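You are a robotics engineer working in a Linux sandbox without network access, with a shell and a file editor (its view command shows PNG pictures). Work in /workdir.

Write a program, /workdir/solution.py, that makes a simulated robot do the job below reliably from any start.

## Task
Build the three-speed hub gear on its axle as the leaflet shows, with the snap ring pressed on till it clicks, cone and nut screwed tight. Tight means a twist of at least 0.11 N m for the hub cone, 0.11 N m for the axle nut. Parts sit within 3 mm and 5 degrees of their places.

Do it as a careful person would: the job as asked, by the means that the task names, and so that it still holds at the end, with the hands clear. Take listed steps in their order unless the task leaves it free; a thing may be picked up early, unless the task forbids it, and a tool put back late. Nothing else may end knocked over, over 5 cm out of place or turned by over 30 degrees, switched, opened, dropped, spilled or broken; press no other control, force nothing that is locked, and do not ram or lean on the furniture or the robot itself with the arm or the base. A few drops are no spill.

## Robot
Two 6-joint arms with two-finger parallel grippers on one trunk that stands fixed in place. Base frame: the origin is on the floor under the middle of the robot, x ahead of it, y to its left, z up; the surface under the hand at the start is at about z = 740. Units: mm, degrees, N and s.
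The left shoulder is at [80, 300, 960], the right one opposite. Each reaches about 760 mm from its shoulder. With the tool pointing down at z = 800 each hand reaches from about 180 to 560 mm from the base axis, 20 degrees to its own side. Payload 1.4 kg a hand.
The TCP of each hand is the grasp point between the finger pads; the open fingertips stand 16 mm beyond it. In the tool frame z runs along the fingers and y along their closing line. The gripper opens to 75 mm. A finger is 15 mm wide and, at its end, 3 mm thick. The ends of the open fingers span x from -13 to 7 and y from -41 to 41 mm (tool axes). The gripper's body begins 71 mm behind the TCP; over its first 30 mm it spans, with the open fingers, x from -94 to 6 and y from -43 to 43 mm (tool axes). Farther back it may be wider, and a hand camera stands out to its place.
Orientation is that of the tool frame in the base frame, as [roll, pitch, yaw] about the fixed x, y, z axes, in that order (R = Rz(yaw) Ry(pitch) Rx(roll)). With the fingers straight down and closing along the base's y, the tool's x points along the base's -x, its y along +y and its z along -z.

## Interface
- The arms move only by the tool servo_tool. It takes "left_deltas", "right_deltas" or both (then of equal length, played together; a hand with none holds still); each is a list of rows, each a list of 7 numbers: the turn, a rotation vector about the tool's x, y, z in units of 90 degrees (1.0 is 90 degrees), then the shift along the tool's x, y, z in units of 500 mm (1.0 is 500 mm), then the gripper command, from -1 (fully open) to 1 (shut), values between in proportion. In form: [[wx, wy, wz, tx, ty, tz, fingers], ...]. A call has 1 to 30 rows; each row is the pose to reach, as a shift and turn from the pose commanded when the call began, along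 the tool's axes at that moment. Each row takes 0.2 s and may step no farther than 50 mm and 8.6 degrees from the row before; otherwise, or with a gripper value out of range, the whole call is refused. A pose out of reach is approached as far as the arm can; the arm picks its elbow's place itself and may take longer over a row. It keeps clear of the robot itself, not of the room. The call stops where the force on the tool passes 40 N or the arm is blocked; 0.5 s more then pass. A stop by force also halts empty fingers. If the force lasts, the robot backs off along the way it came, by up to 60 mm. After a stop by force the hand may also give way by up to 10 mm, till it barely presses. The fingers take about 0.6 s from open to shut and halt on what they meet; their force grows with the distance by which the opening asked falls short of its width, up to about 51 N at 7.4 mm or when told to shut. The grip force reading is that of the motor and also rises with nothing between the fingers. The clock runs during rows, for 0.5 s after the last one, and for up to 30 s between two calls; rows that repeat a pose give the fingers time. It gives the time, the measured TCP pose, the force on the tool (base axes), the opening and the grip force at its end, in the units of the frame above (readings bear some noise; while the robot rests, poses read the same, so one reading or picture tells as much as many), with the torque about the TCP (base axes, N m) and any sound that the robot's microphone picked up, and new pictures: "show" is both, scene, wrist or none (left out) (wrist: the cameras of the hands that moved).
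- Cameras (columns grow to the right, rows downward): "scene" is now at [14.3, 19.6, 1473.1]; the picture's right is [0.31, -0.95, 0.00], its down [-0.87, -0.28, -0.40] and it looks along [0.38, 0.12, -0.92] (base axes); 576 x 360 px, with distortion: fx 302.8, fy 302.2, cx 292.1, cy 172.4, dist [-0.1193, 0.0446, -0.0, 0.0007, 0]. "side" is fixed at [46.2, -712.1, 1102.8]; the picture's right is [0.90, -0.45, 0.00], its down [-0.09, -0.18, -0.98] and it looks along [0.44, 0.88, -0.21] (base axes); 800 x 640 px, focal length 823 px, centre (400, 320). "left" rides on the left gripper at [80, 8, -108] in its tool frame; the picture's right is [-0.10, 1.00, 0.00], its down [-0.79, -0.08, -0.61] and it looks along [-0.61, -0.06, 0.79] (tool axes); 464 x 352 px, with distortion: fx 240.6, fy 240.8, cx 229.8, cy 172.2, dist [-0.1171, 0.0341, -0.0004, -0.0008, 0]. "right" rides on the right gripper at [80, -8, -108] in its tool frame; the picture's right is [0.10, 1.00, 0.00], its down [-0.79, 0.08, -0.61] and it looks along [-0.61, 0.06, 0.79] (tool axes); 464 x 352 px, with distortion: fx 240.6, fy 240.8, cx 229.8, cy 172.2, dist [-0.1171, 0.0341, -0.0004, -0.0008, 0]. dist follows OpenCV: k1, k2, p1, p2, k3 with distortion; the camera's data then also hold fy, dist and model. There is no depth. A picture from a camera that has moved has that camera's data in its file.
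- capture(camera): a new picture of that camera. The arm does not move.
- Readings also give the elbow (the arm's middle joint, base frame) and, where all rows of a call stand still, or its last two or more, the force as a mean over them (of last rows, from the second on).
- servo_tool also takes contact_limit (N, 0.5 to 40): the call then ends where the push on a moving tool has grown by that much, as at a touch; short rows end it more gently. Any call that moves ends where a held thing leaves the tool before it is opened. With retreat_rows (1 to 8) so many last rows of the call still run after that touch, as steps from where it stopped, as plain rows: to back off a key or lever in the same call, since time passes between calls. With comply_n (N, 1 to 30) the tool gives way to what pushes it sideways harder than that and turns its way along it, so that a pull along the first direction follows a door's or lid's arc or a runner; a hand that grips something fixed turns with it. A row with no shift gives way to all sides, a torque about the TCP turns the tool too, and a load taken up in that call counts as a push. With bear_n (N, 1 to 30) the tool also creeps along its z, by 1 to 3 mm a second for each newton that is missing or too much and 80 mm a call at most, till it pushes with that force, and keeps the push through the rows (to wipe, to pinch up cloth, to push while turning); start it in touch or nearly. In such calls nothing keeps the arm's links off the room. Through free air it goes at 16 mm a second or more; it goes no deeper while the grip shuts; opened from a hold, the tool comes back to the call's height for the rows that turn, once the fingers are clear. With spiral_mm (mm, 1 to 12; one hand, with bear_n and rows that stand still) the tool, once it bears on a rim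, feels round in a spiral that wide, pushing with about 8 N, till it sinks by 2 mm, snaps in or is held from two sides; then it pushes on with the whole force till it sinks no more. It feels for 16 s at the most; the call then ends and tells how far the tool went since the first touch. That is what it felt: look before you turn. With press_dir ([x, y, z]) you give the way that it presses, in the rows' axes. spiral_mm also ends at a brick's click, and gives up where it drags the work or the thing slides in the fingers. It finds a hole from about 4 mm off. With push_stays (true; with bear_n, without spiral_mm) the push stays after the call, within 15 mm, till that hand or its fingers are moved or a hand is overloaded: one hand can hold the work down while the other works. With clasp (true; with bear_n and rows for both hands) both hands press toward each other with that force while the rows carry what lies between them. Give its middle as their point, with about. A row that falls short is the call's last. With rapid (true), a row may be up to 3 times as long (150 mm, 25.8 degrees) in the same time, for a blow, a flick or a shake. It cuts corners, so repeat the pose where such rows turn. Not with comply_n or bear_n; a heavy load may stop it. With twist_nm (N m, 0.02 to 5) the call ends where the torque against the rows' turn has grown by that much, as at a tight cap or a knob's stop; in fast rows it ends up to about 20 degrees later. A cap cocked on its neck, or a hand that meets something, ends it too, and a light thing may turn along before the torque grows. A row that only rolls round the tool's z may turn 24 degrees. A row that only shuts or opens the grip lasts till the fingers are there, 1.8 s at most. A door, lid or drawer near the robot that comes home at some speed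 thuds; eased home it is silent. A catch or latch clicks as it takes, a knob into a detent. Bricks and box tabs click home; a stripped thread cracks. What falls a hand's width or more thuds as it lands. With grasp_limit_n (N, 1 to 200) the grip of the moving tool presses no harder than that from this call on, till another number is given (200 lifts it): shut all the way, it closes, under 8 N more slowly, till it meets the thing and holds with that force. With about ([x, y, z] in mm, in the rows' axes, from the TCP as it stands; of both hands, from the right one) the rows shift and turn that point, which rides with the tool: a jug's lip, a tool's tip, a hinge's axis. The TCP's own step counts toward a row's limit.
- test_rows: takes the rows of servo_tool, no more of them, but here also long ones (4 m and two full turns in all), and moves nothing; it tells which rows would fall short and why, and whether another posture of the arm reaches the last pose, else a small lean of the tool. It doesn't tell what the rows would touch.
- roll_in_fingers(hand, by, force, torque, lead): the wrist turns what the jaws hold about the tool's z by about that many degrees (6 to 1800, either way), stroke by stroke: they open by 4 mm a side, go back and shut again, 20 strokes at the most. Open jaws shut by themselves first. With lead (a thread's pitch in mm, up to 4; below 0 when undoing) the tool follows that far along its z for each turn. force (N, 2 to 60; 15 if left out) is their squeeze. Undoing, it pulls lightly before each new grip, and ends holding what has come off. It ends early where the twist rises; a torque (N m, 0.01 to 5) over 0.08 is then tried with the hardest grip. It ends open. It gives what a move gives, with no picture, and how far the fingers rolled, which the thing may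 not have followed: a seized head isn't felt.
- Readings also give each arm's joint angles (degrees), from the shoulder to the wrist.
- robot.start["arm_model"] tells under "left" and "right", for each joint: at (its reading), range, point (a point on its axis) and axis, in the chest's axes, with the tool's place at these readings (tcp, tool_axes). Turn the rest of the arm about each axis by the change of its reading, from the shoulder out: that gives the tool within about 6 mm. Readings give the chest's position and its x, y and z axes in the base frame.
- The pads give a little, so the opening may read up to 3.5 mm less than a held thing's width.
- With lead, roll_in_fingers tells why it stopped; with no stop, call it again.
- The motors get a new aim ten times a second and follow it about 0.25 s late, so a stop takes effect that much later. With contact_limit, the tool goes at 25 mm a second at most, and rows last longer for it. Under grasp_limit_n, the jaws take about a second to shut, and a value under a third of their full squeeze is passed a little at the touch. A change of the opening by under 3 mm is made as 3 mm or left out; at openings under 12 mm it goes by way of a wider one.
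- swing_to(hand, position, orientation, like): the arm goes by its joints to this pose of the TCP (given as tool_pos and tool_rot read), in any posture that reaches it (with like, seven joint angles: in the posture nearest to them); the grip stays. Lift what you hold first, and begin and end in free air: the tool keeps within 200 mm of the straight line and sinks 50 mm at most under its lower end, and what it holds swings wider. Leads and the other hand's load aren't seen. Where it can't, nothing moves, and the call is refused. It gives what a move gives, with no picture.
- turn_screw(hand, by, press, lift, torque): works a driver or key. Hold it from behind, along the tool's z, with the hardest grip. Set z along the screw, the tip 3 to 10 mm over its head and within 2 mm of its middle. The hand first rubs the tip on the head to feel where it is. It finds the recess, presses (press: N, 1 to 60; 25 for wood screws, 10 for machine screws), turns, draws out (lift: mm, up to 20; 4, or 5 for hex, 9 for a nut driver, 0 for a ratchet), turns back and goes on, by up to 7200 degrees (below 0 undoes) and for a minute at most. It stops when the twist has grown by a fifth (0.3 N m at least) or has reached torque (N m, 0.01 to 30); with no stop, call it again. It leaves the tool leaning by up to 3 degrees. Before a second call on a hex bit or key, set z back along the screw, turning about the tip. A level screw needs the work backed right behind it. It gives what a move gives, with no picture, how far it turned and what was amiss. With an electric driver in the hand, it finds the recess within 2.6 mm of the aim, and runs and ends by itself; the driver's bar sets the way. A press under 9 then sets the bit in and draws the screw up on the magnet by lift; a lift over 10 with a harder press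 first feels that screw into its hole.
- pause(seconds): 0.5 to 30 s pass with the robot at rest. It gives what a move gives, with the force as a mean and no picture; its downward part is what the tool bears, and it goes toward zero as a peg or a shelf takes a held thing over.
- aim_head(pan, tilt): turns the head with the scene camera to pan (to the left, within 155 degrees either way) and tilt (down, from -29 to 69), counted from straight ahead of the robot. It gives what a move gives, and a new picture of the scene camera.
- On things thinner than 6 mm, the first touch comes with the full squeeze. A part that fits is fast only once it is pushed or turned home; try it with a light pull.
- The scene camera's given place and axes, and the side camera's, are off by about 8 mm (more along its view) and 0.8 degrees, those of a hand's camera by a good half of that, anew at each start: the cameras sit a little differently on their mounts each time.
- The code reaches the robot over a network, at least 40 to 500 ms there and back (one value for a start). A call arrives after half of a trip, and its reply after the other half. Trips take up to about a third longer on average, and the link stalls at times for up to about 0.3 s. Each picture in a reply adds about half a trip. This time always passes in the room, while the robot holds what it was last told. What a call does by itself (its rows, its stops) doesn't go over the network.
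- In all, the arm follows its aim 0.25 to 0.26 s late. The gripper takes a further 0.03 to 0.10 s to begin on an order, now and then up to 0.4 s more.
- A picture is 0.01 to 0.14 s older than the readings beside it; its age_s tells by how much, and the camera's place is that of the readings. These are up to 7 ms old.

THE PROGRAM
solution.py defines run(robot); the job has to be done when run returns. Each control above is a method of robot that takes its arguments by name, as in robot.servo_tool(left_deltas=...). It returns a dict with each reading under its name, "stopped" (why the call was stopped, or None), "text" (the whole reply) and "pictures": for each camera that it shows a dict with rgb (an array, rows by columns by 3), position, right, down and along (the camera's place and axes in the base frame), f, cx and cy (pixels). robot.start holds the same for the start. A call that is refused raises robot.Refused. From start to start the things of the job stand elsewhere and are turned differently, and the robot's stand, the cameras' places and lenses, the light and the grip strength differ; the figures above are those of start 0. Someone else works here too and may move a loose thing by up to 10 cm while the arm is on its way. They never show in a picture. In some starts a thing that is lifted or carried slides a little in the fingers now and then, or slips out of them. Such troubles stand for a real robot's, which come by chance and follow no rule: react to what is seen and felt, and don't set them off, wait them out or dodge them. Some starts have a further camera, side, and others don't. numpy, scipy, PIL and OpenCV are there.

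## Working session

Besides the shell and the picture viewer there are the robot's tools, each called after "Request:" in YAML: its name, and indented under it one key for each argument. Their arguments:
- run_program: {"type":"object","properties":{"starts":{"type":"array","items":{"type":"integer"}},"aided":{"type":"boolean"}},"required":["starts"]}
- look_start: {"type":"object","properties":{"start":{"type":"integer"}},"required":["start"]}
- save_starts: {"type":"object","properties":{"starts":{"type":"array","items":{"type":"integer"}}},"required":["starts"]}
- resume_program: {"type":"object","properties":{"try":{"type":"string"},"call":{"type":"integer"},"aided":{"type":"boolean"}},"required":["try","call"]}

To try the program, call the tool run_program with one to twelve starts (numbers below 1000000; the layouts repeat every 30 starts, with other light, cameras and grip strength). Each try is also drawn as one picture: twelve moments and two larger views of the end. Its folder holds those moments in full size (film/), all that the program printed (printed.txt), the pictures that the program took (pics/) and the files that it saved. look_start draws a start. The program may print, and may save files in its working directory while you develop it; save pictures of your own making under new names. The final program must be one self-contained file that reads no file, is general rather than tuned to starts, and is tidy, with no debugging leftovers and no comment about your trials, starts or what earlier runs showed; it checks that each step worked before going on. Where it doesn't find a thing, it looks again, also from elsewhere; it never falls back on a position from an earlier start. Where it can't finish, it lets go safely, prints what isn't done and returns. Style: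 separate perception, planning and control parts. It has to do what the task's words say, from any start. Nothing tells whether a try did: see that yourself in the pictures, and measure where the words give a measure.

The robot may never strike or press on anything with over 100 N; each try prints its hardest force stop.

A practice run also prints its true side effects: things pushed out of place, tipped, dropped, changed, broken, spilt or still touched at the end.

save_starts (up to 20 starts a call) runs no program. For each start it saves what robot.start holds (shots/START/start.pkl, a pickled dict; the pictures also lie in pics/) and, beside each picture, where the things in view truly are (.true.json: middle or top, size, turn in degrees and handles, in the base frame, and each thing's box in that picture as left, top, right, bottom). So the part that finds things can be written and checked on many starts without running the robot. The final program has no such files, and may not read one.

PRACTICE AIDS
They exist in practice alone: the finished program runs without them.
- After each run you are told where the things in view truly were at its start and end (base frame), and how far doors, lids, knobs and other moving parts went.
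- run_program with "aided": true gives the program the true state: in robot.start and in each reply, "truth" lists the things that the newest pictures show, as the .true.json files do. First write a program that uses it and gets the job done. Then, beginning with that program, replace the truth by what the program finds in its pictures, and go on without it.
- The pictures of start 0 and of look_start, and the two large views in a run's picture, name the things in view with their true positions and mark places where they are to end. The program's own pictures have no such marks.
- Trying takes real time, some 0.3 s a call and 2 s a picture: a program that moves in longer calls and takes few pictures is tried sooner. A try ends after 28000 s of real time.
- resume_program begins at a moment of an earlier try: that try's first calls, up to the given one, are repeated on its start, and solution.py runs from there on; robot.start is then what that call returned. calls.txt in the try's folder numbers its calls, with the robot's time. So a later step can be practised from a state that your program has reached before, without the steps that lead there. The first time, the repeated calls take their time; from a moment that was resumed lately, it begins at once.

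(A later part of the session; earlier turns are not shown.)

```bash
cd /workdir; cat src/40_vision.py
```

```text
# ---------------------------------------------------------------------------
# Perception: fitting models to pictures
# ---------------------------------------------------------------------------

class View:
    """A picture with its lens, the camera's pose and the robot's own parts that stand in it."""

    def __init__(self, picture, pose, blockers=()):
        self.picture, self.rgb = picture, picture["rgb"]
        self.focal = np.array([picture["f"], picture.get("fy", picture["f"])])
        self.centre = np.array([picture["cx"], picture["cy"]])
        self.distortion = np.array(picture.get("dist", [0] * 5), float)
        self.pose = pose
        self.blockers = list(blockers)
        self.slack = 1.0
        self.novelty = self.attention = None

    def image(self):
        """The picture with its noise smoothed and its shadows lifted."""
        return cv2.GaussianBlur(255 * (self.rgb.astype(np.float32) / 255) ** 0.8, (0, 0), 0.6)

    def slopes(self):
        return [cv2.Sobel(self.image, -1, dx, 1 - dx) / 8 * (1 if self.attention is None else self.attention[..., None]) for dx in (1, 0)]

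    def contrast(self):
        return contrast_to_bench(self.rgb)

    def clear(self):
        """The pixels that no part of the robot covers."""
        return ~silhouette(self, self.blockers, 3)

    def attend(self, earlier, bodies):
        """Heeds only the bodies and what has come into the picture since an earlier one from the same place."""
        kernel, now, before = np.ones((3, 3)), np.log(self.image + 25), np.log(earlier.image + 25)
        change = np.maximum(now - cv2.dilate(before, kernel), cv2.erode(before, kernel) - now).max(2)
        self.novelty = np.where(earlier.clear, cv2.morphologyEx(np.clip(change / 0.1 - 0.6, 0, 1), cv2.MORPH_CLOSE, kernel), 0.5)
        heeded = np.maximum(cv2.dilate(np.maximum(self.novelty, ~earlier.clear), np.ones((5, 5))), silhouette(self, bodies, 5))
        self.attention = cv2.blur(np.float32(np.maximum(heeded, 0.15)), (3, 3))

    def pixels(self, points):
        """Pixels of points given in the camera's frame."""
        depth = np.maximum(points[:, 2], 1)
        x, y = np.clip(points[:, 0] / depth, -3, 3), np.clip(points[:, 1] / depth, -3, 3)
        r2 = x * x + y * y
        k1, k2, p1, p2, k3 = self.distortion
        gain = 1 + r2 * (k1 + r2 * (k2 + r2 * k3))
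        return np.c_[x * gain + 2 * p1 * x * y + p2 * (r2 + 2 * x * x),
                     y * gain + p1 * (r2 + 2 * y * y) + 2 * p2 * x * y] * self.focal + self.centre

    def project(self, points):
        return self.pixels(apply(inv(self.pose), np.reshape(points, (-1, 3))))

    def on_level(self, pixels, z):
        """Where the rays through the pixels meet the level z."""
        lens = np.array([[self.focal[0], 0, self.centre[0]], [0, self.focal[1], self.centre[1]], [0, 0, 1]])
        flat = cv2.undistortPoints(np.reshape(pixels, (-1, 1, 2)).astype(float), lens, self.distortion)[:, 0]
        rays = np.c_[flat, np.ones(len(flat))] @ self.pose[:3, :3].T
        return self.pose[:3, 3] + rays * ((z - self.pose[2, 3]) / np.minimum(rays[:, 2:], -1e-3))

    def inside(self, pixels, border=3):
        return ((pixels > border) & (pixels < np.array(self.rgb.shape[1::-1]) - 1 - border)).all(-1)

    def sees(self, points, others, owner=None):
        """Which of the points neither the other bodies nor the hands hide."""
        free = np.ones(len(points), bool)
        for shape, pose in (*others, *(blocker for blocker in self.blockers if blocker[0] is not owner)):
            into = inv(pose)
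            free[free] = ~shape.hides(apply(into, points[free]), apply(into, self.pose[:3, 3]), 0.4)
        return free

    def edges(self, shape, pose, others=()):
        """The shape's visible edge samples: points, pixels, image normals and weights."""
        to_camera = inv(self.pose) @ pose
        eye = inv(to_camera)[:3, 3]
        points, tangents = shape.edges(eye)
        seen = apply(to_camera, points)
        pixels = self.pixels(seen)
        keep = self.inside(pixels) & (seen[:, 2] > 20) & ~shape.hides(points, eye, -0.2)
        keep[keep] = self.sees(apply(pose, points[keep]), others, shape)
        points, pixels = points[keep], pixels[keep]
        along = self.pixels(apply(to_camera, points + 0.5 * tangents[keep])) - pixels
        length = np.linalg.norm(along, axis=1) + 1e-9
        normals = np.c_[-along[:, 1], along[:, 0]] / length[:, None]
        return points, pixels, normals, np.minimum(1, length * shape.spacing)

    def seek(self, pixels, normals, reach):
        """Offset along each normal to the likeliest edge in the picture, and how distinct it is (0 to 1)."""
        steps = np.arange(-reach - 1.5, reach + 1.51, 0.5)
        lines = pixels[:, None] + steps[None, :, None] * normals[:, None]
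        across = np.c_[normals[:, 1], -normals[:, 0]][:, None]
        profile = sum(sample(self.image, lines + side * across) for side in (-0.8, 0, 0.8)) / 3
        slope = cv2.blur(np.linalg.norm(profile[:, 2:] - profile[:, :-2], axis=2), (3, 1))
        if self.attention is not None:
            slope *= sample(self.attention, lines[:, 1:-1])
        left, middle, right, steps = slope[:, :-2], slope[:, 1:-1], slope[:, 2:], steps[2:-2]
        merit = np.sqrt(middle) * ((middle >= left) & (middle > right)) * np.exp(-(steps / reach) ** 2)
        best = np.arange(len(pixels)), merit.argmax(1)
        bend = np.minimum(left[best] - 2 * middle[best] + right[best], -1e-6)
        offsets = steps[best[1]] + np.clip(0.25 * (left[best] - right[best]) / bend, -0.5, 0.5)
        return offsets, np.clip((middle[best] - 3) / 8, 0, 1) * (merit[best] > 0)

    def gradients(self, pose, points, normals):
        """How far edge samples move along their normals when the shape shifts and turns in its own frame."""
        to_camera = inv(self.pose) @ pose
        seen = apply(to_camera, points)
        pixels = self.pixels(seen)
        shift = np.array([((self.pixels(seen + 0.05 * axis) - pixels) * normals).sum(1) / 0.05
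                          for axis in to_camera[:3, :3].T]).T
        return np.c_[shift, np.radians(np.cross(points, shift))]


def sample(image, pixels):
    pixels = pixels.astype(np.float32)
    return cv2.remap(image, pixels[..., 0], pixels[..., 1], cv2.INTER_LINEAR, borderMode=cv2.BORDER_REPLICATE)


Fit = collections.namedtuple("Fit", "pose score samples information")
EDGE_NOISE = 0.8


def spread(shift, turn, pose=None, about=(0, 0, 0)):
    """Covariance of a pose in its own frame, from deviations along and about the base frame's axes."""
    R = np.eye(3) if pose is None else pose[:3, :3].T
    mix = np.zeros((6, 6))
    mix[:3, :3] = mix[3:, 3:] = R
    mix[:3, 3:] = np.radians(np.cross(about, R.T).T)
    return mix @ np.diag(np.r_[np.ones(3) * shift, np.ones(3) * turn] ** 2) @ mix.T


def solve_edges(rows, prior, state, reach):
    """The step that best closes the offsets of edge samples, its information, and how well each sample then agrees."""
    offsets, weights, distinct, J = rows[:, 0], rows[:, 1], rows[:, 2], rows[:, 3:]
    step = np.zeros(J.shape[1])
    for scale in reach / np.array([1, 1.7, 2.4, 3]):
        w = weights * distinct / (1 + ((J @ step - offsets) / scale) ** 2) ** 2 / EDGE_NOISE ** 2
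        information = J.T @ (J * w[:, None])
        step = np.linalg.solve(information + prior, J.T @ (w * offsets) - prior @ state)
    return step, information, distinct * np.exp(-((J @ step - offsets) / 0.9) ** 2)


def fit(shape, pose, covariance, views, others=(), reaches=(4, 3, 2, 2)):
    """Moves a shape from a first guess till its edges lie on those in the pictures."""
    x = np.zeros(6 + 2 * len(views))
    prior = block_diag(np.linalg.inv(covariance), *[np.eye(2) / view.slack ** 2 for view in views])
    for reach in reaches:
        at, rows = pose @ twist(x), []
        for view, shift in zip(views, np.arange(len(x))[6:].reshape(-1, 2)):
            points, pixels, normals, weights = view.edges(shape, at, others)
            if len(points):
                offsets, distinct = view.seek(pixels + x[shift], normals, reach)
                J = np.zeros((len(points), len(x)))
                J[:, :6], J[:, shift] = view.gradients(at, points, normals), normals
                rows.append(np.c_[offsets, weights, distinct, J])
        if sum(map(len, rows)) < 6:
            return Fit(pose, 0.0, 0.0, np.zeros((6, 6)))
        rows = np.concatenate(rows)
        step, information, agree = solve_edges(rows, prior, x, reach)
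        x += step
    return Fit(pose @ twist(x), float(agree @ rows[:, 1] / rows[:, 1].sum()), float(rows[:, 1].sum()), information[:6, :6])


class Freedom:
    """An unknown small motion, with its covariance in a given frame."""

    def __init__(self, pose, covariance):
        self.pose, self.covariance, self.x = pose, covariance, np.zeros(6)

    @property
    def motion(self):
        return self.pose @ twist(self.x) @ inv(self.pose)

    def effect(self, pose):
        """How a pose that rides along moves, in its own frame, with this motion."""
        T = inv(pose) @ self.pose
        R = T[:3, :3]
        return np.block([[R, np.radians(np.cross(T[:3, 3], R.T).T)], [np.zeros((3, 3)), R]])


class Rider:
    """A shape whose pose depends on unknown motions."""

    def __init__(self, shape, pose, *freedoms, screens=True):
        self.shape, self.start, self.freedoms, self.screens = shape, pose, freedoms, screens
        self.score = self.samples = 0.0

    @property
    def pose(self):
        return functools.reduce(np.matmul, [freedom.motion for freedom in self.freedoms] + [self.start])


def adjust(views, errors, riders, reaches=(5, 4, 3, 2, 2)):
    """Fits the errors of the hands (by body) and the riders' freedoms together to the hands' views."""
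    freedoms = list(dict.fromkeys([*errors.values(), *(one for rider in riders for one in rider.freedoms)]))
    prior = block_diag(*[np.linalg.inv(freedom.covariance) for freedom in freedoms])
    for reach in reaches:
        rows, owners = [], []
        for view, (i, rider) in itertools.product([view.update(errors) for view in views], enumerate(riders)):
            others = [(other.shape, other.pose) for other in riders if other is not rider and other.screens]
            points, pixels, normals, weights = view.edges(rider.shape, rider.pose, others)
            if len(points):
                offsets, distinct = view.seek(pixels, normals, reach)
                effects = [((one in rider.freedoms) - (one is errors[view.own.body])) * one.effect(rider.pose) for one in freedoms]
                rows.append(np.c_[offsets, weights, distinct, view.gradients(rider.pose, points, normals) @ np.hstack(effects)])
                owners += [i] * len(points)
        if not rows:
            return
        rows = np.concatenate(rows)
        step, _, agree = solve_edges(rows, prior, np.concatenate([freedom.x for freedom in freedoms]), reach)
        for freedom, change in zip(freedoms, step.reshape(-1, 6)):
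            freedom.x = freedom.x + change
    for i, rider in enumerate(riders):
        weights = rows[:, 1] * np.equal(owners, i)
        rider.samples, rider.score = weights.sum(), agree @ weights / (weights.sum() + 1e-6)
    for view in views:
        view.update(errors)


def merits(view, shape, pose, shifts, others=(), full=None):
    """How well the shape's edges lie on the picture's, for each shift in pixels; fewer edges than full count for less."""
    _, pixels, normals, weights = view.edges(shape, pose, others)
    if len(pixels) < 6:
        return np.zeros(len(shifts))
    few, total = slice(None, None, 1 + len(pixels) // 200), weights.sum()
    pixels, normals, weights = pixels[few], normals[few], weights[few]
    right, down = (sample(slope, pixels + shifts[:, None]) for slope in view.slopes)
    across = np.linalg.norm(right * normals[:, :1] + down * normals[:, 1:], axis=2)
    along = np.linalg.norm(right * normals[:, 1:] - down * normals[:, :1], axis=2)
    merit = ((across - along) / (across + along + 6)) @ weights / weights.sum()
    return merit if full is None else (merit - 0.12) * min(1, total / full)


def match(view, shape, pose, span, others=(), step=1.5, cost=0.0):
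    """The shift in the picture, of span pixels at most, that best lays the shape's edges on the picture's."""
    steps = np.arange(-math.ceil(span / step), math.ceil(span / step) + 1) * step
    shifts = np.stack(np.meshgrid(steps, steps), -1).reshape(-1, 2)
    merit = merits(view, shape, pose, shifts, others) - (cost + 1e-9) * (shifts ** 2).sum(1)
    return shifts[merit.argmax()], float(merit.max())


def seek_resting(shape, poses, views, doubt, others):
    """The one of the poses that, slid along its level by doubt at most, best suits the views."""
    spans = [doubt * view.focal[0] / norm(poses[0][:3, 3] - view.pose[:3, 3]) for view in views]
    matches = [[match(view, shape, pose, span, others) for view, span in zip(views, spans)] for pose in poses]
    best = np.argmax([sum(merit for _, merit in one) for one in matches])
    places = [slid(view, poses[best], shift) for view, (shift, _) in zip(views, matches[best])]
    return np.average(places, 0, [merit ** 4 + 1e-9 for _, merit in matches[best]])


def mark_points(kind, eye):
    """Three points for each degree round a part that look dark from eye if a mark is there, and which of them face it."""
    radius, height, _, phase = kind.marks
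    outward = np.c_[ngon(1, 360, phase), np.zeros(360)]
    if height == kind.height:
        return [(radius + offset) * outward + height * UP for offset in (-1, 0, 1)], np.full(360, unit(eye - height * UP)[2] > 0.22)
    along, toward = np.cross(UP, outward), direction(heading(eye))
    far_walls = radius * outward - GROOVE_WIDTH / 2 * np.sign(along @ toward)[:, None] * along
    return [far_walls + (height + offset) * UP for offset in (-2, 0, 2)], outward @ toward > 0.22


def by_marks(kind, pose, views, others=(), span=180):
    """The pose turned about its axis, by span at most, so that its marks lie on the dark places seen there."""
    inner = np.abs(wrap(np.arange(360))) < kind.marks.width / 2
    around = ~inner & (np.abs(wrap(np.arange(360))) < kind.marks.width / 2 + 12)
    contrast, weight = np.zeros(360), np.zeros(360)
    for view in views:
        points, facing = mark_points(kind, apply(inv(pose), view.pose[:3, 3]))
        points = apply(pose, np.concatenate(points))
        pixels = view.project(points)
        seen = facing & (view.inside(pixels) & view.sees(points + 0.5 * UP, others)).reshape(3, 360).all(0)
        light = np.log(sample(view.image, pixels[None])[0].sum(1) + 30).reshape(3, 360).mean(0)
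        (inside, share), (outside, rest) = ([circular(values, window) for values in (light * seen, seen)] for window in (inner, around))
        trust = (share > 0.8) * (rest > 0.45) / norm(pose[:3, 3] - view.pose[:3, 3])
        contrast += trust * (outside / (rest + 1e-6) - inside / (share + 1e-6))
        weight += trust
    period = round(kind.period)
    merit = contrast.reshape(-1, period).sum(0) / (weight.reshape(-1, period).sum(0) + 1e-3)
    turns = wrap(np.arange(period), period)
    best = np.argmax(np.where(np.abs(turns) <= span, merit, -9))
    near = np.abs(wrap(turns - turns[best], period)) < 8
    top = np.maximum(merit - 0.7 * merit[best], 0) * near
    if merit[best] <= 0:
        return pose, 0.0
    return pose @ upright((0, 0, 0), turns[best] + wrap(turns - turns[best], period) @ top / top.sum()), float(merit[best])


def circular(values, window):
    """The mean of values round a circle under a window, for each turn of the window."""
    return np.fft.irfft(np.fft.rfft(values) * np.fft.rfft(window / window.sum()))


def slid(view, pose, shift):
    """The pose moved along its level so that it appears shifted by so many pixels."""
    return frame(view.on_level(view.project(pose[:3, 3]) + shift, pose[2, 3])[0], pose[:3, :3])
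```

```bash
cd /workdir; cat src/47_finding.py src/48_survey.py
```

```text
# ---------------------------------------------------------------------------
# Perception: finding things on the bench
# ---------------------------------------------------------------------------

def enclosing(points):
    """Middle, length, width and heading of the least rectangle round points on the bench."""
    middle, (length, width), yaw = cv2.minAreaRect(points[:, :2].astype(np.float32))
    return (np.r_[middle, TABLE], length, width, yaw) if length > width else (np.r_[middle, TABLE], width, length, yaw + 90)


def sight(view, shape, pose, doubt, others=()):
    """Fits a large shape to one view whose camera may be off by doubt millimetres at the shape."""
    distance = norm(pose[:3, 3] - view.pose[:3, 3])
    if doubt > 2:
        pose = slid(view, pose, match(view, shape, pose, doubt * view.focal[0] / distance, others)[0])
    view.slack = 0.01
    reaches = (6, 5, 4, 3, 2, 2) if doubt > 2 else (3, 2, 2)
    return fit(shape, pose, spread(doubt, doubt / 4), [view], others, reaches)


def is_steel_blue(contrast):
    return (contrast[..., 1] > 0.13) & (contrast[..., 1] > contrast[..., 0] + 0.03) & (contrast[..., 2] < -0.15)


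def is_wood(contrast):
    return (contrast[..., 0] > 0.25) & (contrast[..., 1] < 0.05)


def find_fixture(views):
    """The view and the fit that show best the fixture on which most views agree."""
    found = []
    for view in views:
        for pixels in blobs(is_steel_blue(view.contrast) & view.clear, 300):
            middle, length, width, yaw = enclosing(view.on_level(pixels[::5], TABLE + 7))
            if 70 < length < 145 and 45 < width < 115:
                guesses = [upright(middle, yaw + turn) for turn in range(0, 180, 10)]
                guess = max(guesses, key=lambda pose: match(view, FIXTURE, pose, 12, step=3)[1])
                found.append((view, sight(view, FIXTURE, guess, 12)))
    merits = np.array([max(0, one.score - 0.6) * one.samples for _, one in found])
    if not merits.any():
        raise Setback("the axle was not found")
    places = np.array([one.pose[:2, 3] for _, one in found])
    agreed = (np.linalg.norm(places[:, None] - places, axis=2) < 60) @ merits
    return found[np.argmax(merits * (agreed > 0.6 * agreed.max()))]


class Grid:
    """Cells that cover the bench within the arms' reach."""

    STEP = 4.0
    CELLS = np.stack(np.meshgrid(np.arange(60, 860, STEP), np.arange(-760, 760, STEP), indexing="ij"), -1)

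    @classmethod
    def votes(cls, views, masks, z):
        """For each cell at the level z, how many views have it in their mask, and how many see it at all."""
        coarse = cv2.resize(cls.CELLS, None, fx=0.2, fy=0.2, interpolation=cv2.INTER_AREA)
        points = np.c_[coarse.reshape(-1, 2), np.full(coarse.size // 2, z)]
        counts = np.zeros((*cls.CELLS.shape[:2], 2))
        for view, mask in zip(views, masks):
            seen = apply(inv(view.pose), points)
            pixels = np.where(seen[:, 2:] > 0.45 * np.linalg.norm(seen, axis=1)[:, None], view.pixels(seen), -1e4)
            pixels = cv2.resize(pixels.reshape(coarse.shape), cls.CELLS.shape[1::-1])
            both = np.dstack([mask & view.clear, view.clear]).astype(np.float32)
            counts += sample(both, pixels) * view.inside(pixels)[..., None]
        return counts[..., 0], counts[..., 1]

    @classmethod
    def points(cls, pixels):
        return cls.CELLS[pixels[:, 1], pixels[:, 0]]


def find_tray(views, shape):
    """The pose of the wooden tray that holds this job's flat parts."""
    wood, seen = Grid.votes(views, [is_wood(view.contrast) for view in views], TABLE + 10)
    best, pose = 0.0, None
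    for cells in blobs(cv2.morphologyEx(np.uint8(wood > 0.5 * seen + 0.3), cv2.MORPH_OPEN, np.ones((5, 5))), 1200):
        middle, length, width, yaw = enclosing(Grid.points(cells))
        if length < 330 and width < 260:
            near = sorted(views, key=lambda view: -len(view.edges(TRAY, upright(middle, yaw + 90))[0]))[:4]
            for guess in upright(middle, yaw + 90), upright(middle, yaw - 90):
                for one in (sight(view, shape, guess, 15) for view in near):
                    if one.score * one.samples > best and one.score > 0.3:
                        best, pose = one.score * one.samples, upright((*one.pose[:2, 3], TABLE), yaw_of(one.pose))
    if pose is None:
        raise Setback("the tray was not found")
    return pose


def calibrate_on(calibration, views, landmark, shape, doubts, least):
    """Adds the sightings of a landmark to the calibration, view by view."""
    left = list(views)
    for doubt in doubts:
        for view in list(left):
            place = calibration.places[landmark]
            if len(view.update().edges(shape, place)[0]) > 120:
                found = sight(view, shape, place, doubt)
                if found.score > least and found.samples > 100:
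                    calibration.add(view, landmark, found)
                    calibration.solve(2, settled=doubt < 10)
                    left.remove(view)
    for view in views:
        view.update()


def calibrate(bodies, views):
    """Finds the fixture and the tray, and with them the arms' errors."""
    calibration, tray = Calibration(bodies), loaded_tray()
    first, found = find_fixture(views)
    calibration.add(first, FIXTURE, found)
    calibration.solve(settled=False)
    calibrate_on(calibration, [view for view in views if view is not first], FIXTURE, FIXTURE, (40, 25), 0.62)
    calibration.places[TRAY] = find_tray([view.update() for view in views], tray)
    calibrate_on(calibration, views, TRAY, tray, (12,), 0.45)
    for landmark, shape, least in (FIXTURE, FIXTURE, 0.6), (TRAY, tray, 0.45):
        calibration.sightings = [one for one in calibration.sightings if one.landmark is not landmark]
        calibrate_on(calibration, views, landmark, shape, (5,), least)
    return calibration


def refine(calibration, views):
    """Adds views from close by to the calibration."""
    for view in views:
        view.attention = np.float32(view.clear)
    for landmark, shape, least in (FIXTURE, FIXTURE, 0.55), (TRAY, loaded_tray(), 0.5):
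        before = list(calibration.sightings)
        for doubts in (10, 5), (3,):
            calibration.sightings = list(before)
            calibrate_on(calibration, views, landmark, shape, doubts, least)


class Part:
    """A part on the bench. While it is on the tray, home is its pose there; doubts counts how often it was missed before."""

    def __init__(self, kind, pose, home=None):
        self.kind, self.pose, self.home = kind, pose, home
        self.carrier = self.site = None
        self.doubts, self.doubted, self.secured = 0, False, False

    @property
    def middle(self):
        return apply(self.pose, UP * self.kind.height / 2)

    @property
    def body(self):
        return self.kind.shape, self.pose

    @property
    def carriers(self):
        return [] if self.carrier is None else [self.carrier, *self.carrier.carriers]

    @property
    def seated(self):
        step = self.site.step
        return abs(self.pose[2, 3] - TABLE - step.height + step.drop) < 1.6 and tilt_of(self.pose) < 4.5

    @property
    def lying(self):
        return bool(tilt_of(self.pose) > 45)


def laid(kind, spot, azimuth):
    """The pose of a part that lies on a spot with its top toward the azimuth."""
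    return upright(spot, azimuth + 90) @ frame(UP * LYING[kind], rot((90, 0, 0))) @ frame(-UP * kind.height / 2)


def settled(kind, pose):
    """The pose in which a part comes to rest that is let go on the bench."""
    spot = np.r_[apply(pose, UP * kind.height / 2)[:2], TABLE]
    return upright(spot, yaw_of(pose)) if tilt_of(pose) < 45 else laid(kind, spot, heading(pose[:3, 2]))


def resting_poses(kind, spot):
    """The ways in which a part may rest on a spot."""
    poses = [upright(spot, yaw) for yaw in np.arange(0, kind.period if kind.period and not kind.marks else 1, 22.5)]
    return poses + [laid(kind, spot, azimuth) for azimuth in np.arange(0, 180, 22.5) if kind in LYING]


def colour_match(colour, contrast):
    """How well (0 to 1) the mean tints of a patch suit a colour."""
    red, blue, light = contrast
    margins = {BRASS: [-0.22 - blue], BLUE: [blue - red - 0.2],
               DARK: [-0.3 - light, 0.24 - blue + red, blue + 0.2], SILVER: [light + 0.45, 0.24 - blue + red, blue + 0.15]}
    return float(np.clip(0.65 + 4 * min(margins[colour]), 0.1, 1))


class Backdrop:
    """A view in which the bench, the bare tray and the fixture's plate count as background."""

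    def __init__(self, view, fixture, tray, known):
        self.view = view
        self.foreign = np.clip(2.2 * stands_out(view.contrast) - 0.8, 0, 1)
        self.free = view.clear & ~silhouette(view, [*known, (FIXTURE_FITTINGS, fixture), (TRAY_FITTINGS, tray)], 3)
        for base, scale in ((TRAY, tray), (0.25, 0.5, 9)), ((FIXTURE_PLATE, fixture), (0.3, 0.3, 1.2)):
            cover = silhouette(view, [base], 1) & self.free
            if cover.sum() > 100:
                usual = np.median(view.contrast[cover], axis=0)
                unlike = np.clip(2 * np.linalg.norm((view.contrast - usual) / scale, axis=2) - 1, 0, 1)
                self.foreign = np.where(cover, np.minimum(unlike, self.foreign), self.foreign)
                self.free &= ~cover | (cv2.erode(np.uint8(cover), np.ones((5, 5))) > 0) | (view.contrast[..., 2] < -0.8)

    def shows(self, point):
        pixel = self.view.project(point)[0]
        return (self.view.inside(pixel, 8) and sample(np.uint8(self.free) * 255, pixel + ngon(4, 6)[None]).mean() > 110
                and not PEDESTAL.hides(point[None], self.view.pose[:3, 3], 5)[0])

    def likeness(self, kind, pose):
        """How well (0 to 1) a part explains the patch that it covers."""
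        left, top = np.maximum(self.view.project(pose[:3, 3])[0].astype(int) - 110, 0)
        window = np.s_[top:top + 220, left:left + 220]
        inside = np.float32(silhouette(self.view, [(kind.shape, pose)])[window])
        near = (cv2.dilate(inside, np.ones((7, 7))) > 0) & self.free[window]
        if (inside * near).sum() < max(4, 0.5 * inside.sum()):
            return 0.0
        seen, expected = self.foreign[window][near], cv2.GaussianBlur(inside, (0, 0), 0.7)[near]
        missing = np.maximum(expected - seen, 0).sum() * (0.25 if kind.colour == SILVER else 1)
        shared = np.minimum(seen, expected)
        overlap = shared.sum() / (seen.sum() + missing + 1e-6)
        tint = shared ** 3 @ self.view.contrast[window][near] / ((shared ** 3).sum() + 1e-6)
        return overlap ** 2 * colour_match(kind.colour, tint)

    def patches(self):
        """The small foreign patches: their middle pixels, their widths as angles, and their tints."""
        for pixels in blobs((self.foreign > 0.6) & self.free, 7):
            ground = self.view.on_level(pixels, TABLE)
            ahead = ground.mean(0) - self.view.pose[:3, 3]
            depth, width = np.ptp(ground @ rot(UP * heading(ahead)), axis=0)[:2]
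            if width < 90 and depth < 150 and norm(ahead) < 640:
                yield pixels.mean(0), width / norm(ahead), self.view.contrast[pixels[:, 1], pixels[:, 0]].mean(0)


def support(spot, fixture, tray):
    """The height of what a part on the spot would stand on."""
    for shape, pose, height in (TRAY, tray, 16), (TRAY, tray, 10), (FIXTURE_PLATE, fixture, 7.25):
        point = np.r_[apply(inv(pose), spot)[:2], height - 0.5]
        if shape.hides(point[None], point + 100 * UP + 1e-3, 0)[0]:
            return TABLE + height
    return TABLE


def spots(kind, patches, fixture, tray):
    """Where patches of a kind's size and colour lie on the bench."""
    seeds = []
    for view, (pixel, angle, tint) in patches:
        level = support(view.on_level(pixel, TABLE + 9 + kind.shows_at)[0], fixture, tray)
        spot = view.on_level(pixel, level + kind.shows_at)[0]
        distance = norm(spot - view.pose[:3, 3])
        if -5 - 0.3 * kind.radius < angle * distance / 2 - kind.radius < 6 and colour_match(kind.colour, tint) > 0.25:
            seeds.append([*spot[:2], level, 1 / distance])
    seeds = np.reshape(seeds, (-1, 4))
    while len(seeds):
        close = np.linalg.norm(seeds[:, None, :2] - seeds[:, :2], axis=2) < 9 + 0.4 * kind.radius
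        members = close[np.argmax(close @ seeds[:, 3])]
        yield np.median(seeds[members, :3], axis=0)
        seeds = seeds[~members]


def identify(kind, spot, backdrops):
    """How well a part of the kind, resting near the spot, suits the nearest views, and that part."""
    backdrops = sorted(backdrops, key=lambda one: norm(one.view.pose[:3, 3] - spot))
    near = list(itertools.islice((one for one in backdrops if one.shows(spot + kind.shows_at * UP)), 4))
    if not near:
        return 0.0, None
    poses = resting_poses(kind, spot)
    spans = [(6 + 0.2 * kind.radius) * one.view.focal[0] / norm(one.view.pose[:3, 3] - spot) for one in near]
    shifts = [[match(one.view, kind.shape, pose, span, step=1) for one, span in zip(near, spans)] for pose in poses]
    best = np.argmax([sum(merit for _, merit in one) for one in shifts])
    scores, places = [], []
    for one, (shift, _) in zip(near, shifts[best]):
        one.view.slack, start = 0.01, slid(one.view, poses[best], shift)
        found = fit(kind.shape, start, spread((2, 2, 0.1), (0.1, 0.1, 8), start), [one.view], reaches=(2, 2))
        scores.append(one.likeness(kind, found.pose) * found.score)
        places.append(found.pose[:3, 3])
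    pose = frame(np.average(places, 0, np.square(scores) + 1e-9), poses[best][:3, :3])
    return sum(sorted(scores)[-3:]) / (min(3, len(scores)) + 0.3), Part(kind, pose)


def within_reach(point):
    return min(norm(point[:2] - (60, side)) for side in (300, -300)) < 720 and abs(point[1]) < 680


def find_parts(views, wanted, fixture, tray, known, missed=()):
    """The likeliest parts of the wanted kinds, each with its score; those missed only once may yet be where they were."""
    backdrops = [Backdrop(view, fixture, tray, known) for view in views]
    patches = [(one.view, patch) for one in backdrops for patch in one.patches()]
    guesses = [identify(kind, spot, backdrops) for kind in wanted
               for spot in spots(kind, patches, fixture, tray) if within_reach(spot)]
    guesses = [(score * np.interp(norm((part.pose - fixture)[:2, 3]), (460, 560), (1, 0.3)), part) for score, part in guesses if part]
    guesses += [(0.1, part) for part in missed if part.doubts < 1]
    chosen = []
    for score, part in sorted(guesses, key=lambda guess: -guess[0]):
        if (score > 0.08 and sum(other.kind is part.kind for _, other in chosen) < wanted[part.kind] and
                all(norm((part.middle - other.middle)[:2]) > 0.7 * (part.kind.radius + other.kind.radius) for _, other in chosen)):
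            chosen.append((score, part))
    return chosen


def find_clutter(views, known):
    """Points on the outside of whatever else stands on the bench, and the cells that lie well within the bare bench."""
    foreign = [(stands_out(view.contrast) > 0.5) & ~silhouette(view, known, 5) for view in views]
    votes, seen = Grid.votes(views, foreign, TABLE)
    bench = cv2.morphologyEx(np.uint8(seen - votes > 0.7 * seen + 0.4), cv2.MORPH_OPEN, np.ones((7, 7)))
    standing = cv2.fillConvexPoly(np.zeros_like(bench), cv2.convexHull(cv2.findNonZero(bench)), 1)
    standing = cv2.erode(standing, np.ones((7, 7)), borderValue=0) & np.uint8(votes > 0.9)
    points = []
    for z in np.arange(TABLE + 4, TABLE + 260, 10):
        votes, seen = Grid.votes(views, foreign, z) if z < TABLE + 160 else (votes, seen)
        above = cv2.morphologyEx(standing & np.uint8(seen - votes < 0.6 + 0.1 * seen), cv2.MORPH_OPEN, np.ones((2, 2)))
        outside = (standing > cv2.erode(above, np.ones((3, 3)))) & (z > TABLE + 4)
        points.append(np.c_[Grid.CELLS[outside], np.full(outside.sum(), z)])
        standing = above
    return np.concatenate(points), Grid.CELLS[::7, ::7][cv2.erode(bench, np.ones((21, 21)))[::7, ::7] > 0]


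class Bench:
    """What is known of the things on the bench."""

    def __init__(self, calibration):
        self.calibration = calibration
        self.fixture, self.tray = calibration.places[FIXTURE], calibration.places[TRAY]
        self.on_tray = [Part(kind, self.tray @ pose, pose) for kind, pose in ON_TRAY]
        self.loose, self.built = [], [Part(AXLE, self.fixture)]
        self.clutter, self.bare = np.zeros((0, 3)), np.zeros((0, 2))

    @property
    def axle(self):
        return self.fixture[:3, 3]

    def bodies(self, without=()):
        return [(TRAY, self.tray)] + [part.body for part in self.on_tray + self.loose + self.built if part not in without]

    def riders(self, carrier):
        """The parts that turn with a part on the axle."""
        return [part for part in self.built if carrier in part.carriers]

    def move(self, part, pose):
        motion = pose @ inv(part.pose)
        for one in part, *self.riders(part):
            one.pose = motion @ one.pose

    def sites(self, step):
        """The places of a step that are still empty."""
        sites = [Site(step, carrier, offset) for carrier in self.built if carrier.kind is step.carrier for offset in step.offsets]
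        return [site for site in sites if all(norm((part.pose - site.seat())[:2, 3]) > 8 for part in self.built if part.kind is step.kind)]

    def build_in(self, part):
        site = part.site
        part.carrier = site.carrier if site.eccentric or site.step.period else None
        self.built.append(part)

    @property
    def missing(self):
        """The parts of which it is not known where they are."""
        return PARTS_LIST - collections.Counter(part.kind for part in self.on_tray + self.loose + self.built if not part.doubted)

    def tray_shape(self, spacing):
        return loaded_tray([(part.kind, part.home) for part in self.on_tray], spacing)

    def follow_tray(self, views):
        """Finds the tray anew, should it have been moved."""
        tray = find_tray(views, self.tray_shape(2.5))
        if norm(untwist(inv(self.tray) @ tray) * (1, 1, 1, 0, 0, 2)) > 6:
            self.tray = tray
            for part in self.on_tray:
                part.doubted = False
        for part in self.on_tray:
            part.pose = self.tray @ part.home

    def take_stock(self, views):
        """Finds the missing parts, and the clutter."""
        wanted, missed = self.missing, [part for part in self.on_tray + self.loose if part.doubted]
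        self.on_tray, self.loose = ([part for part in parts if not part.doubted] for parts in (self.on_tray, self.loose))
        known = [part.body for part in self.on_tray + self.loose + self.built[1:]]
        for score, part in find_parts(views, wanted, self.fixture, self.tray, known, missed):
            note("stock", part.kind.name, score, part.middle, part.lying, yaw_of(part.pose), part in missed)
            for one in missed:
                if one.kind is part.kind and one.lying == part.lying and norm(one.middle - part.middle) < 8:
                    part = one if one.home is not None else part
            part.doubts, part.doubted = part.doubts + part.doubted, False
            (self.loose if part.home is None else self.on_tray).append(part)
        self.find_clutter(views)

    def find_clutter(self, views):
        self.clutter, self.bare = find_clutter(views, self.bodies())
```

```bash
cd /workdir; cat src/49_gauging.py src/60_arm.py src/80_job.py
```

```text
# ---------------------------------------------------------------------------
# Perception: gauging parts at the axle with both hands' cameras
# ---------------------------------------------------------------------------

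def in_fingers(hold, kind):
    """Covariance of a held part's pose: it may slide and swing between the pads, but hardly across them."""
    narrow = kind.radius < 8
    return spread((0.7, 0.2 if narrow else 0.6, 0.7), (0.5, 2, 0.5) if narrow else 2, hold, apply(inv(hold), FINGERTIP[0]))


def joined(bodies, origin, spacing=1.5):
    """One shape, in the frame origin, of upright bodies."""
    return functools.reduce(lambda shape, body: shape.join(body[0], inv(origin) @ body[1]), bodies, Shape(spacing))


def likeliest(shape, poses, views, others, penalties=0.0):
    """The one of the poses at which the shape's edges best suit the views."""
    full = 0.4 * len(shape.edges(np.array([200, 0, 0]))[0])
    merit = [sum(merits(view, shape, pose, np.zeros((1, 2)), others, full)[0] for view in views) for pose in poses]
    return poses[np.argmax(np.subtract(merit, penalties))]


class Gauge:
    """What a view by the working hand and one by the watching hand show of the stack on the axle."""

    def __init__(self, bench, views, focus, free=()):
        """The free parts of the stack are measured anew; the hands' errors are taken about the focus."""
        self.bench, self.views, self.hand, self.free = bench, views, views[0].own, free
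        self.errors = {hand.body: Freedom(frame(focus), spread(2, 0.35)) for hand in (views[0].own, views[0].other)}
        self.fingers = Rider(*views[1].blockers[1], self.errors[self.hand.body], screens=False)
        self.riders = {}
        groups = collections.defaultdict(list)
        for part in bench.built:
            groups[next((one for one in (part, *part.carriers) if one in free), bench.built[0])].append(part.body)
        for part, bodies in groups.items():
            freedoms = self.riders[part.carrier].freedoms if part.carrier in free else ()
            if part in free:
                freedoms += (Freedom(part.pose, spread(0.25, (1.2, 1.2, 1)) if freedoms else spread(0.6, (0.7, 0.7, 4))),)
            self.riders[part] = Rider(joined(bodies, part.pose, 1.0 if part in free else 1.5), part.pose, *freedoms)

    @property
    def tool(self):
        return self.errors[self.hand.body].motion @ self.hand.body.tool(self.hand.posture)

    def others(self, *parts):
        return [(rider.shape, rider.pose) for part, rider in self.riders.items() if part not in parts]

    def register(self, load=None, hold=None):
        """Finds the hands' errors from the stack and the working fingers alone."""
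        cover = [] if load is None else [Rider(Shape().solid(np.concatenate(load.kind.shape.hulls)), self.tool @ hold)]
        stack = joined([part.body for part in self.bench.built], self.bench.fixture, 2)
        for view in self.views:
            shift = match(view.update(), stack, self.bench.fixture, 7, [(one.shape, one.pose) for one in cover], 1, 0.001)[0]
            error = self.errors[view.own.body]
            error.x[:3] = -view.pose[:3, :2] @ shift * norm(self.bench.axle + 80 * UP - view.pose[:3, 3]) / view.focal[0]
        cover = [Rider(one.shape, self.tool @ hold) for one in cover]
        adjust(self.views, self.errors, [*self.riders.values(), self.fingers, *cover], (3, 3, 2, 2))

    def find_held(self, kind, hold, known):
        """Seeks a part that may have slid or swung between the pads, which is less likely once its hold is known."""
        (own, watcher), at, others = self.views, self.tool @ hold, self.others()
        pinch, closing = apply(self.tool, FINGERTIP.mean(0)), self.tool[:3, 1]
        sight_line = unit(apply(at, UP * kind.height / 2) - own.pose[:3, 3])
        across, slides = np.cross(sight_line, closing), np.arange(-10, 11) * 0.6
        poses, penalties = [], []
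        for swing in 0, -7, 7, -15, 15, -25, 25, -38, 38, -55, 55, -75, 75:
            pose = turned(at, closing * swing, pinch)
            shifts = own.project(pinch + np.outer(slides, across)) - own.project(pinch)
            slide = slides[np.argmax(merits(own, kind.shape, pose, shifts, others) - (slides / 16) ** 2)]
            for depth in slides[::1 if abs(swing) < 20 else 3]:
                poses.append(shifted(pose, slide * across + depth * sight_line))
                moved = slide ** 2 + depth ** 2
                penalties.append(moved / 16 ** 2 + known * min(0.15, moved / 30) + min(0.3, 0.11 * abs(swing) ** 0.3))
        gains = (watcher.novelty - 0.5) * ~silhouette(watcher, watcher.blockers[1:])
        gains *= (norm(pinch - watcher.pose[:3, 3]) / watcher.focal[0]) ** 2 / (kind.radius * kind.height + 30)
        covers = [gains[silhouette(watcher, [(kind.shape, pose)])].sum() for pose in poses]
        return inv(self.tool) @ likeliest(kind.shape, poses, self.views, others, np.subtract(penalties, covers))

    def add_held(self, part, hold):
        error = self.errors[self.hand.body]
        start = inv(error.motion) @ self.tool @ hold
        self.riders[part] = Rider(part.kind.shape, start, error, Freedom(start, in_fingers(hold, part.kind)))

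    def find_turn(self, carrier, span):
        """Finds how far a free part has spun on the axle, by what it carries or else by its marks."""
        pose, riders = self.riders[carrier].pose, self.bench.riders(carrier)
        others = self.others(carrier, *riders)
        if len(riders) * carrier.kind.period >= 180:
            turns = np.arange(-span, span + 1, 2.5)
            found = likeliest(joined([part.body for part in riders], carrier.pose, 1.0), [pose @ upright((0, 0, 0), turn) for turn in turns],
                              self.views, [*others, (carrier.kind.shape, pose)], 0.001 * np.abs(turns))
        else:
            found = by_marks(carrier.kind, pose, self.views, others, span)[0]
        freedom = self.riders[carrier].freedoms[0]
        for rider in self.riders.values():
            if freedom in rider.freedoms:
                rider.start = turned(rider.start, UP * wrap(yaw_of(found) - yaw_of(pose)), freedom.pose[:3, 3])

    def measure(self, load, hold, known):
        """Fits everything to the views; where they agree, the parts take their measured poses."""
        self.register(load, hold)
        if load is not None:
            self.add_held(load, self.find_held(load.kind, hold, known))
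        if self.free and self.free[0].kind.marks:
            self.find_turn(self.free[0], 10 if known else 50)
        adjust(self.views, self.errors, [*self.riders.values(), self.fingers], (3, 2, 2))
        newest = load or self.free[-1]
        good = all(rider.score > (0.35 if part is newest else 0.22) or rider.samples < 15 for part, rider in self.riders.items())
        if good:
            self.accept()
        return good

    def accept(self):
        for part, rider in self.riders.items():
            if rider.freedoms:
                bare = part.kind.marks and not self.bench.riders(part)
                self.bench.move(part, by_marks(part.kind, rider.pose, self.views, self.others(part), 8)[0] if bare else rider.pose)


class Approach:
    """Follows a part at rest through the views of a hand that closes in on it; the hand may be off by some millimetres."""

    def __init__(self, bench, part, view):
        self.bench, self.part, self.level = bench, part, part.pose[2, 3]
        self.views, self.trays = [], []
        self.add(view)

    def add(self, view):
        """Takes in a view. Over the tray, the earlier views are moved so that they see the tray where this one does."""
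        for earlier in self.views:
            earlier.slack = 0.8
        view.attention = np.float32(view.clear)
        if self.part.home is not None:
            shape, guess = self.bench.tray_shape(1.5), (self.trays or [self.bench.tray])[-1]
            tray = max((sight(view, shape, guess, doubt) for doubt in (3, 8)[:1 if self.trays else 2]), key=lambda found: found.score).pose
            for earlier in self.views:
                earlier.pose, earlier.slack = tray @ inv(guess) @ earlier.pose, 0.8
            self.trays.append(tray)
        view.slack = 0.05
        self.views.append(view)

    def guesses(self):
        """Poses to start from, how far off they may be, and the bodies that may hide the part."""
        part, kind, others = self.part, self.part.kind, self.bench.bodies([self.part])
        if self.trays:
            rest = [(one.kind.shape, self.trays[-1] @ one.home) for one in self.bench.on_tray if one is not part]
            return [self.trays[-1] @ part.home], (1, 1, 0.7), [(TRAY, self.trays[-1]), *rest]
        pose = shifted(part.pose, self.views[-1].on_level(self.views[-1].project(part.middle), part.middle[2] + self.level - part.pose[2, 3])[0] - part.middle)
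        if len(self.views) > 2:
            return [pose], (2, 2, 1.5), others
        turns = np.arange(0, 180, 12) if part.lying or kind is PAWL else np.arange(0, kind.period, 12) if kind in (NUT, CLUTCH) else [0]
        pose = seek_resting(kind.shape, [turned(pose, UP * turn, part.middle) for turn in turns], self.views, 10, others)
        return [pose] + [turned(pose, UP * 180, apply(pose, UP * kind.height / 2))] * (part.lying and kind is PAWL), (10, 10, 1.5), others

    def locate(self, view):
        """Fits the part to the views so far; gives the score."""
        self.add(view)
        part, (poses, doubt, others) = self.part, self.guesses()
        fits = [fit(part.kind.shape, pose, spread(doubt, (0.4, 0.4, 8), pose), self.views, others, (4, 3, 2, 2)) for pose in poses]
        found = max(fits, key=lambda found: found.score)
        if found.score > 0.4:
            part.pose = by_marks(part.kind, found.pose, self.views[:2], others)[0] if part.kind.marks else found.pose
        note("locate", part, self.views, found.score, found.pose, np.array([one.score for one in fits]))
        return found.score


# ---------------------------------------------------------------------------
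# Control: one arm
# ---------------------------------------------------------------------------

class Setback(Exception):
    """A step did not go as planned; it may be tried again."""


def camera_pose(picture):
    axes = np.array([picture["right"], picture["down"], picture["along"]], float).T
    return frame(picture["position"], Rotation.from_matrix(axes).as_matrix())


class Arm:
    """Moves one hand to true poses, making up for the friction and the softness of its joints."""

    LOST_MOTION = np.array([0.03, 0.26, 0.02, 0.58, 0.45, 0.5]) + BACKLASH
    STIFFNESS = np.radians([250, 250, 300, 10, 10, 10])
    WIDE = 75.0

    def __init__(self, robot, side):
        self.robot, self.side = robot, side
        self.sign = 1 if side == "left" else -1
        self.chain = Chain(robot.start["arm_model"][side], np.array(robot.start["chest position"]))
        self.reply = robot.start
        self.commanded = self.reading
        self.body = Body(self.chain, inv(self.reading) @ camera_pose(robot.start["pictures"][side]))
        self.aim, self.lead, self.trim = self.chain.joints(self.reading), np.zeros(6), np.zeros(6)
        self.play = np.zeros(6)
        self.asked_opening, self.heard = self.WIDE, ""
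        self.other = self.load = self.hold = None
        self.rest = self.outlook(-20, 300, 975, 0)

    @property
    def reading(self):
        R = Rotation.from_euler("xyz", self.reply[self.side + "_tool_rot"], degrees=True).as_matrix()
        return frame(self.reply[self.side + "_tool_pos"], R)

    @property
    def posture(self):
        return Posture(self.chain.joints(self.reading), self.play)

    @property
    def tool(self):
        return self.body.tool(self.posture)

    @property
    def opening(self):
        return self.reply[self.side + "_opening"]

    @property
    def gripping(self):
        return self.asked_opening == 0 and self.opening > 1.5

    @property
    def clicked(self):
        return "snap" in self.heard or "click" in self.heard

    @property
    def stance(self):
        return Stance(self.body, self.posture, self.opening)

    def outlook(self, inward, reach, height, pitch, twisted=0):
        """Joint readings for a pose given by its bearing toward the other arm and its distance from the shoulder."""
        position = np.r_[self.chain.base[:2] + direction(-self.sign * inward)[:2] * reach, height]
        return self.chain.joints(leaning(position, -self.sign * (inward + twisted), pitch))

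    def _take(self, reply):
        before = self.posture.joints
        self.reply = self.other.reply = reply
        self.heard += str(reply.get("heard", ""))
        self.play = np.clip(self.play + (self.posture.joints - before) / BACKLASH, -1, 1)
        return reply

    def look(self, still=False):
        if not still:
            self._take(self.robot.pause(seconds=0.5))
        picture = self.robot.capture(camera=self.side)["pictures"][self.side]
        return HandView(picture, self.stance, self.other.stance)

    def reset(self, joints):
        """Swings to the joint readings through free air, which also makes the commanded pose known."""
        goal = self.chain.tool(joints)
        angles = Rotation.from_matrix(goal[:3, :3]).as_euler("xyz", degrees=True)
        try:
            self._take(self.robot.swing_to(hand=self.side, position=goal[:3, 3].tolist(), orientation=angles.tolist()))
        except self.robot.Refused:
            return
        self.commanded, self.aim, self.lead = goal, joints, np.zeros(6)

    def _send(self, commands, **options):
        """Plays joint commands as rows."""
        poses = [self.commanded]
        for goal in map(self.chain.tool, commands):
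            step = untwist(inv(poses[-1]) @ goal)
            n, start = math.ceil(max(norm(step[:3]) / 45, norm(step[3:]) / 8, 1)), poses[-1]
            poses += [between(start, goal, (k + 1) / n) for k in range(n)]
        fingers = 1 - 2 * self.asked_opening / self.WIDE
        for first in range(1, len(poses), 30):
            chunk = poses[first:first + 30]
            steps = [untwist(inv(self.commanded) @ pose) for pose in chunk]
            rows = [[*(step[3:] / 90).tolist(), *(step[:3] / 500).tolist(), fingers] for step in steps]
            reply = self._take(self.robot.servo_tool(**{self.side + "_deltas": rows}, show="none", **options))
            self.commanded = chunk[-1]
            if reply["stopped"] or any(key.startswith(self.side + " hand") for key in reply):
                self.commanded = self.reading
                self.aim, self.lead, self.trim = self.chain.joints(self.reading), np.zeros(6), np.zeros(6)
                raise Setback(f"the {self.side} arm stopped: {reply['stopped'] or 'out of reach'}")

    def follow(self, path, push=0.0, **options):
        """Runs through joint readings, one a row, and pushes down with so many newtons on the way."""
        commands, run = [], np.zeros(6)
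        for joints, force in zip(path, np.broadcast_to(push, len(path))):
            step = joints + self.trim - self.aim
            self.lead = np.clip(self.lead + 8 * step, -self.LOST_MOTION, self.LOST_MOTION)
            self.aim, run = joints + self.trim, np.where(step * run < 0, step, run + step)
            commands.append(self.aim + self.lead + self.chain.torques(joints, -force * UP) / self.STIFFNESS)
        self._send(commands, **options)
        self.play = np.where(np.abs(run) > 0.8, np.sign(run), self.play)

    def swing(self, *stops):
        """Moves by the joints through the stops, easing in and out."""
        stops = np.array([self.aim - self.trim, *stops])
        self.trim = self.trim * (self.load is not None) * (0, 0, 0, 1, 0, 0)
        way = np.r_[0, np.cumsum(np.abs(np.diff(stops, axis=0)).max(1) + 1e-6)]
        parts = eased(math.ceil(way[-1] / 5) + 2) * way[-1]
        self.follow(np.array([np.interp(parts, way, joint) for joint in stops.T]).T)

    @property
    def goal(self):
        """The true pose that the tool was last sent to."""
        return self.body.tool_at(self.aim - self.trim)

    def trace(self, poses, push=0.0, **options):
        """Runs through true tool poses, one a row."""
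        path = [self.body.joints(pose) for pose in poses]
        if path[-1][2] < 6 or self.chain.margin(path[-1]) < 0:
            raise Setback(f"the {self.side} arm does not reach")
        self.follow(path, push, **options)

    def glide(self, goal, speed=60.0, **options):
        """Moves the tool along a straight line, at so many millimetres a second."""
        start = self.goal
        step = untwist(inv(start) @ goal)
        n = math.ceil(max(norm(step[:3]) / (0.2 * speed), norm(step[3:]) / 4)) + 1
        self.trace([between(start, goal, part) for part in eased(n)], **options)

    def learn(self, share=0.7):
        """Takes a share of what the joints fall short of their aim in free air into the trim."""
        change = share * (self.aim - self.trim - self.body.joints(self.tool))
        self.trim = np.clip(self.trim + change, -4, 4)

    def settle(self, goal, within=1.0, tries=2, speed=60.0):
        """Glides to a pose in free air and trims the joints till the readings agree."""
        self.glide(goal, speed)
        for _ in range(tries):
            if norm(apply(self.tool, FINGERTIP[0]) - apply(goal, FINGERTIP[0])) < within:
                break
            self.learn()
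            self.trace([goal] * 2)

    def grip(self, opening, **options):
        self.asked_opening = float(np.clip(opening, 0, self.WIDE))
        self._send([self.chain.joints(self.commanded)] * 3, **options)


def eased(n):
    parts = np.arange(1, n + 1) / n
    return parts - 0.7 * np.sin(2 * np.pi * parts) / (2 * np.pi)


# ---------------------------------------------------------------------------
# Control: the job
# ---------------------------------------------------------------------------

class Job:
    """Works through the leaflet, and gets over setbacks on the way."""

    def __init__(self, hands):
        self.hands = hands
        self.failures = self.shifts = 0

    @property
    def holder(self):
        return next((arm for arm in self.hands.arms if arm.load is not None), None)

    def done(self, step):
        bench = self.hands.bench
        return bench is not None and not bench.sites(step) and all(part.secured for part in bench.built if part.kind is step.kind)

    def advance(self, step):
        """Does the next thing that the step needs."""
        hands, newest = self.hands, self.hands.bench.built[-1]
        if self.holder and self.holder.load.kind is not step.kind:
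            hands.put_aside(self.holder)
        elif self.holder:
            hands.seat(self.holder, step)
        elif newest.kind is step.kind and not newest.secured:
            hands.revisit(newest)
        elif step is LEAFLET[0] and self.shifts < 4 and (part := hands.planner.endangered()):
            self.shifts += 1
            hands.shift(part)
        else:
            hands.fetch(step)

    def recover(self):
        """Frees the hands; sets down a part that keeps failing, and looks for those that are missing."""
        for arm in self.hands.arms:
            self.hands.back_out(arm)
        if self.holder:
            if self.failures % 2 == 0:
                self.hands.put_aside(self.holder)
        elif self.hands.bench.missing or self.failures % 3 == 0:
            self.hands.look_round()

    def carry_out(self, step):
        upset, fitted = False, -1
        for _ in range(60):
            if self.done(step):
                return
            if fitted < (secured := sum(part.secured for part in self.hands.bench.built)):
                fitted, self.failures = secured, 0
            try:
                if upset:
                    self.recover()
                    checkpoint(f"recovered{Dev.calls}")
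                upset = False
                self.advance(step)
            except Setback as setback:
                note("SETBACK", str(setback))
                checkpoint(f"setback{Dev.calls}")
                upset, self.failures = True, self.failures + 1
                if self.failures > 7:
                    break
        raise Setback(f"the {step.kind.name} could not be fitted")
```

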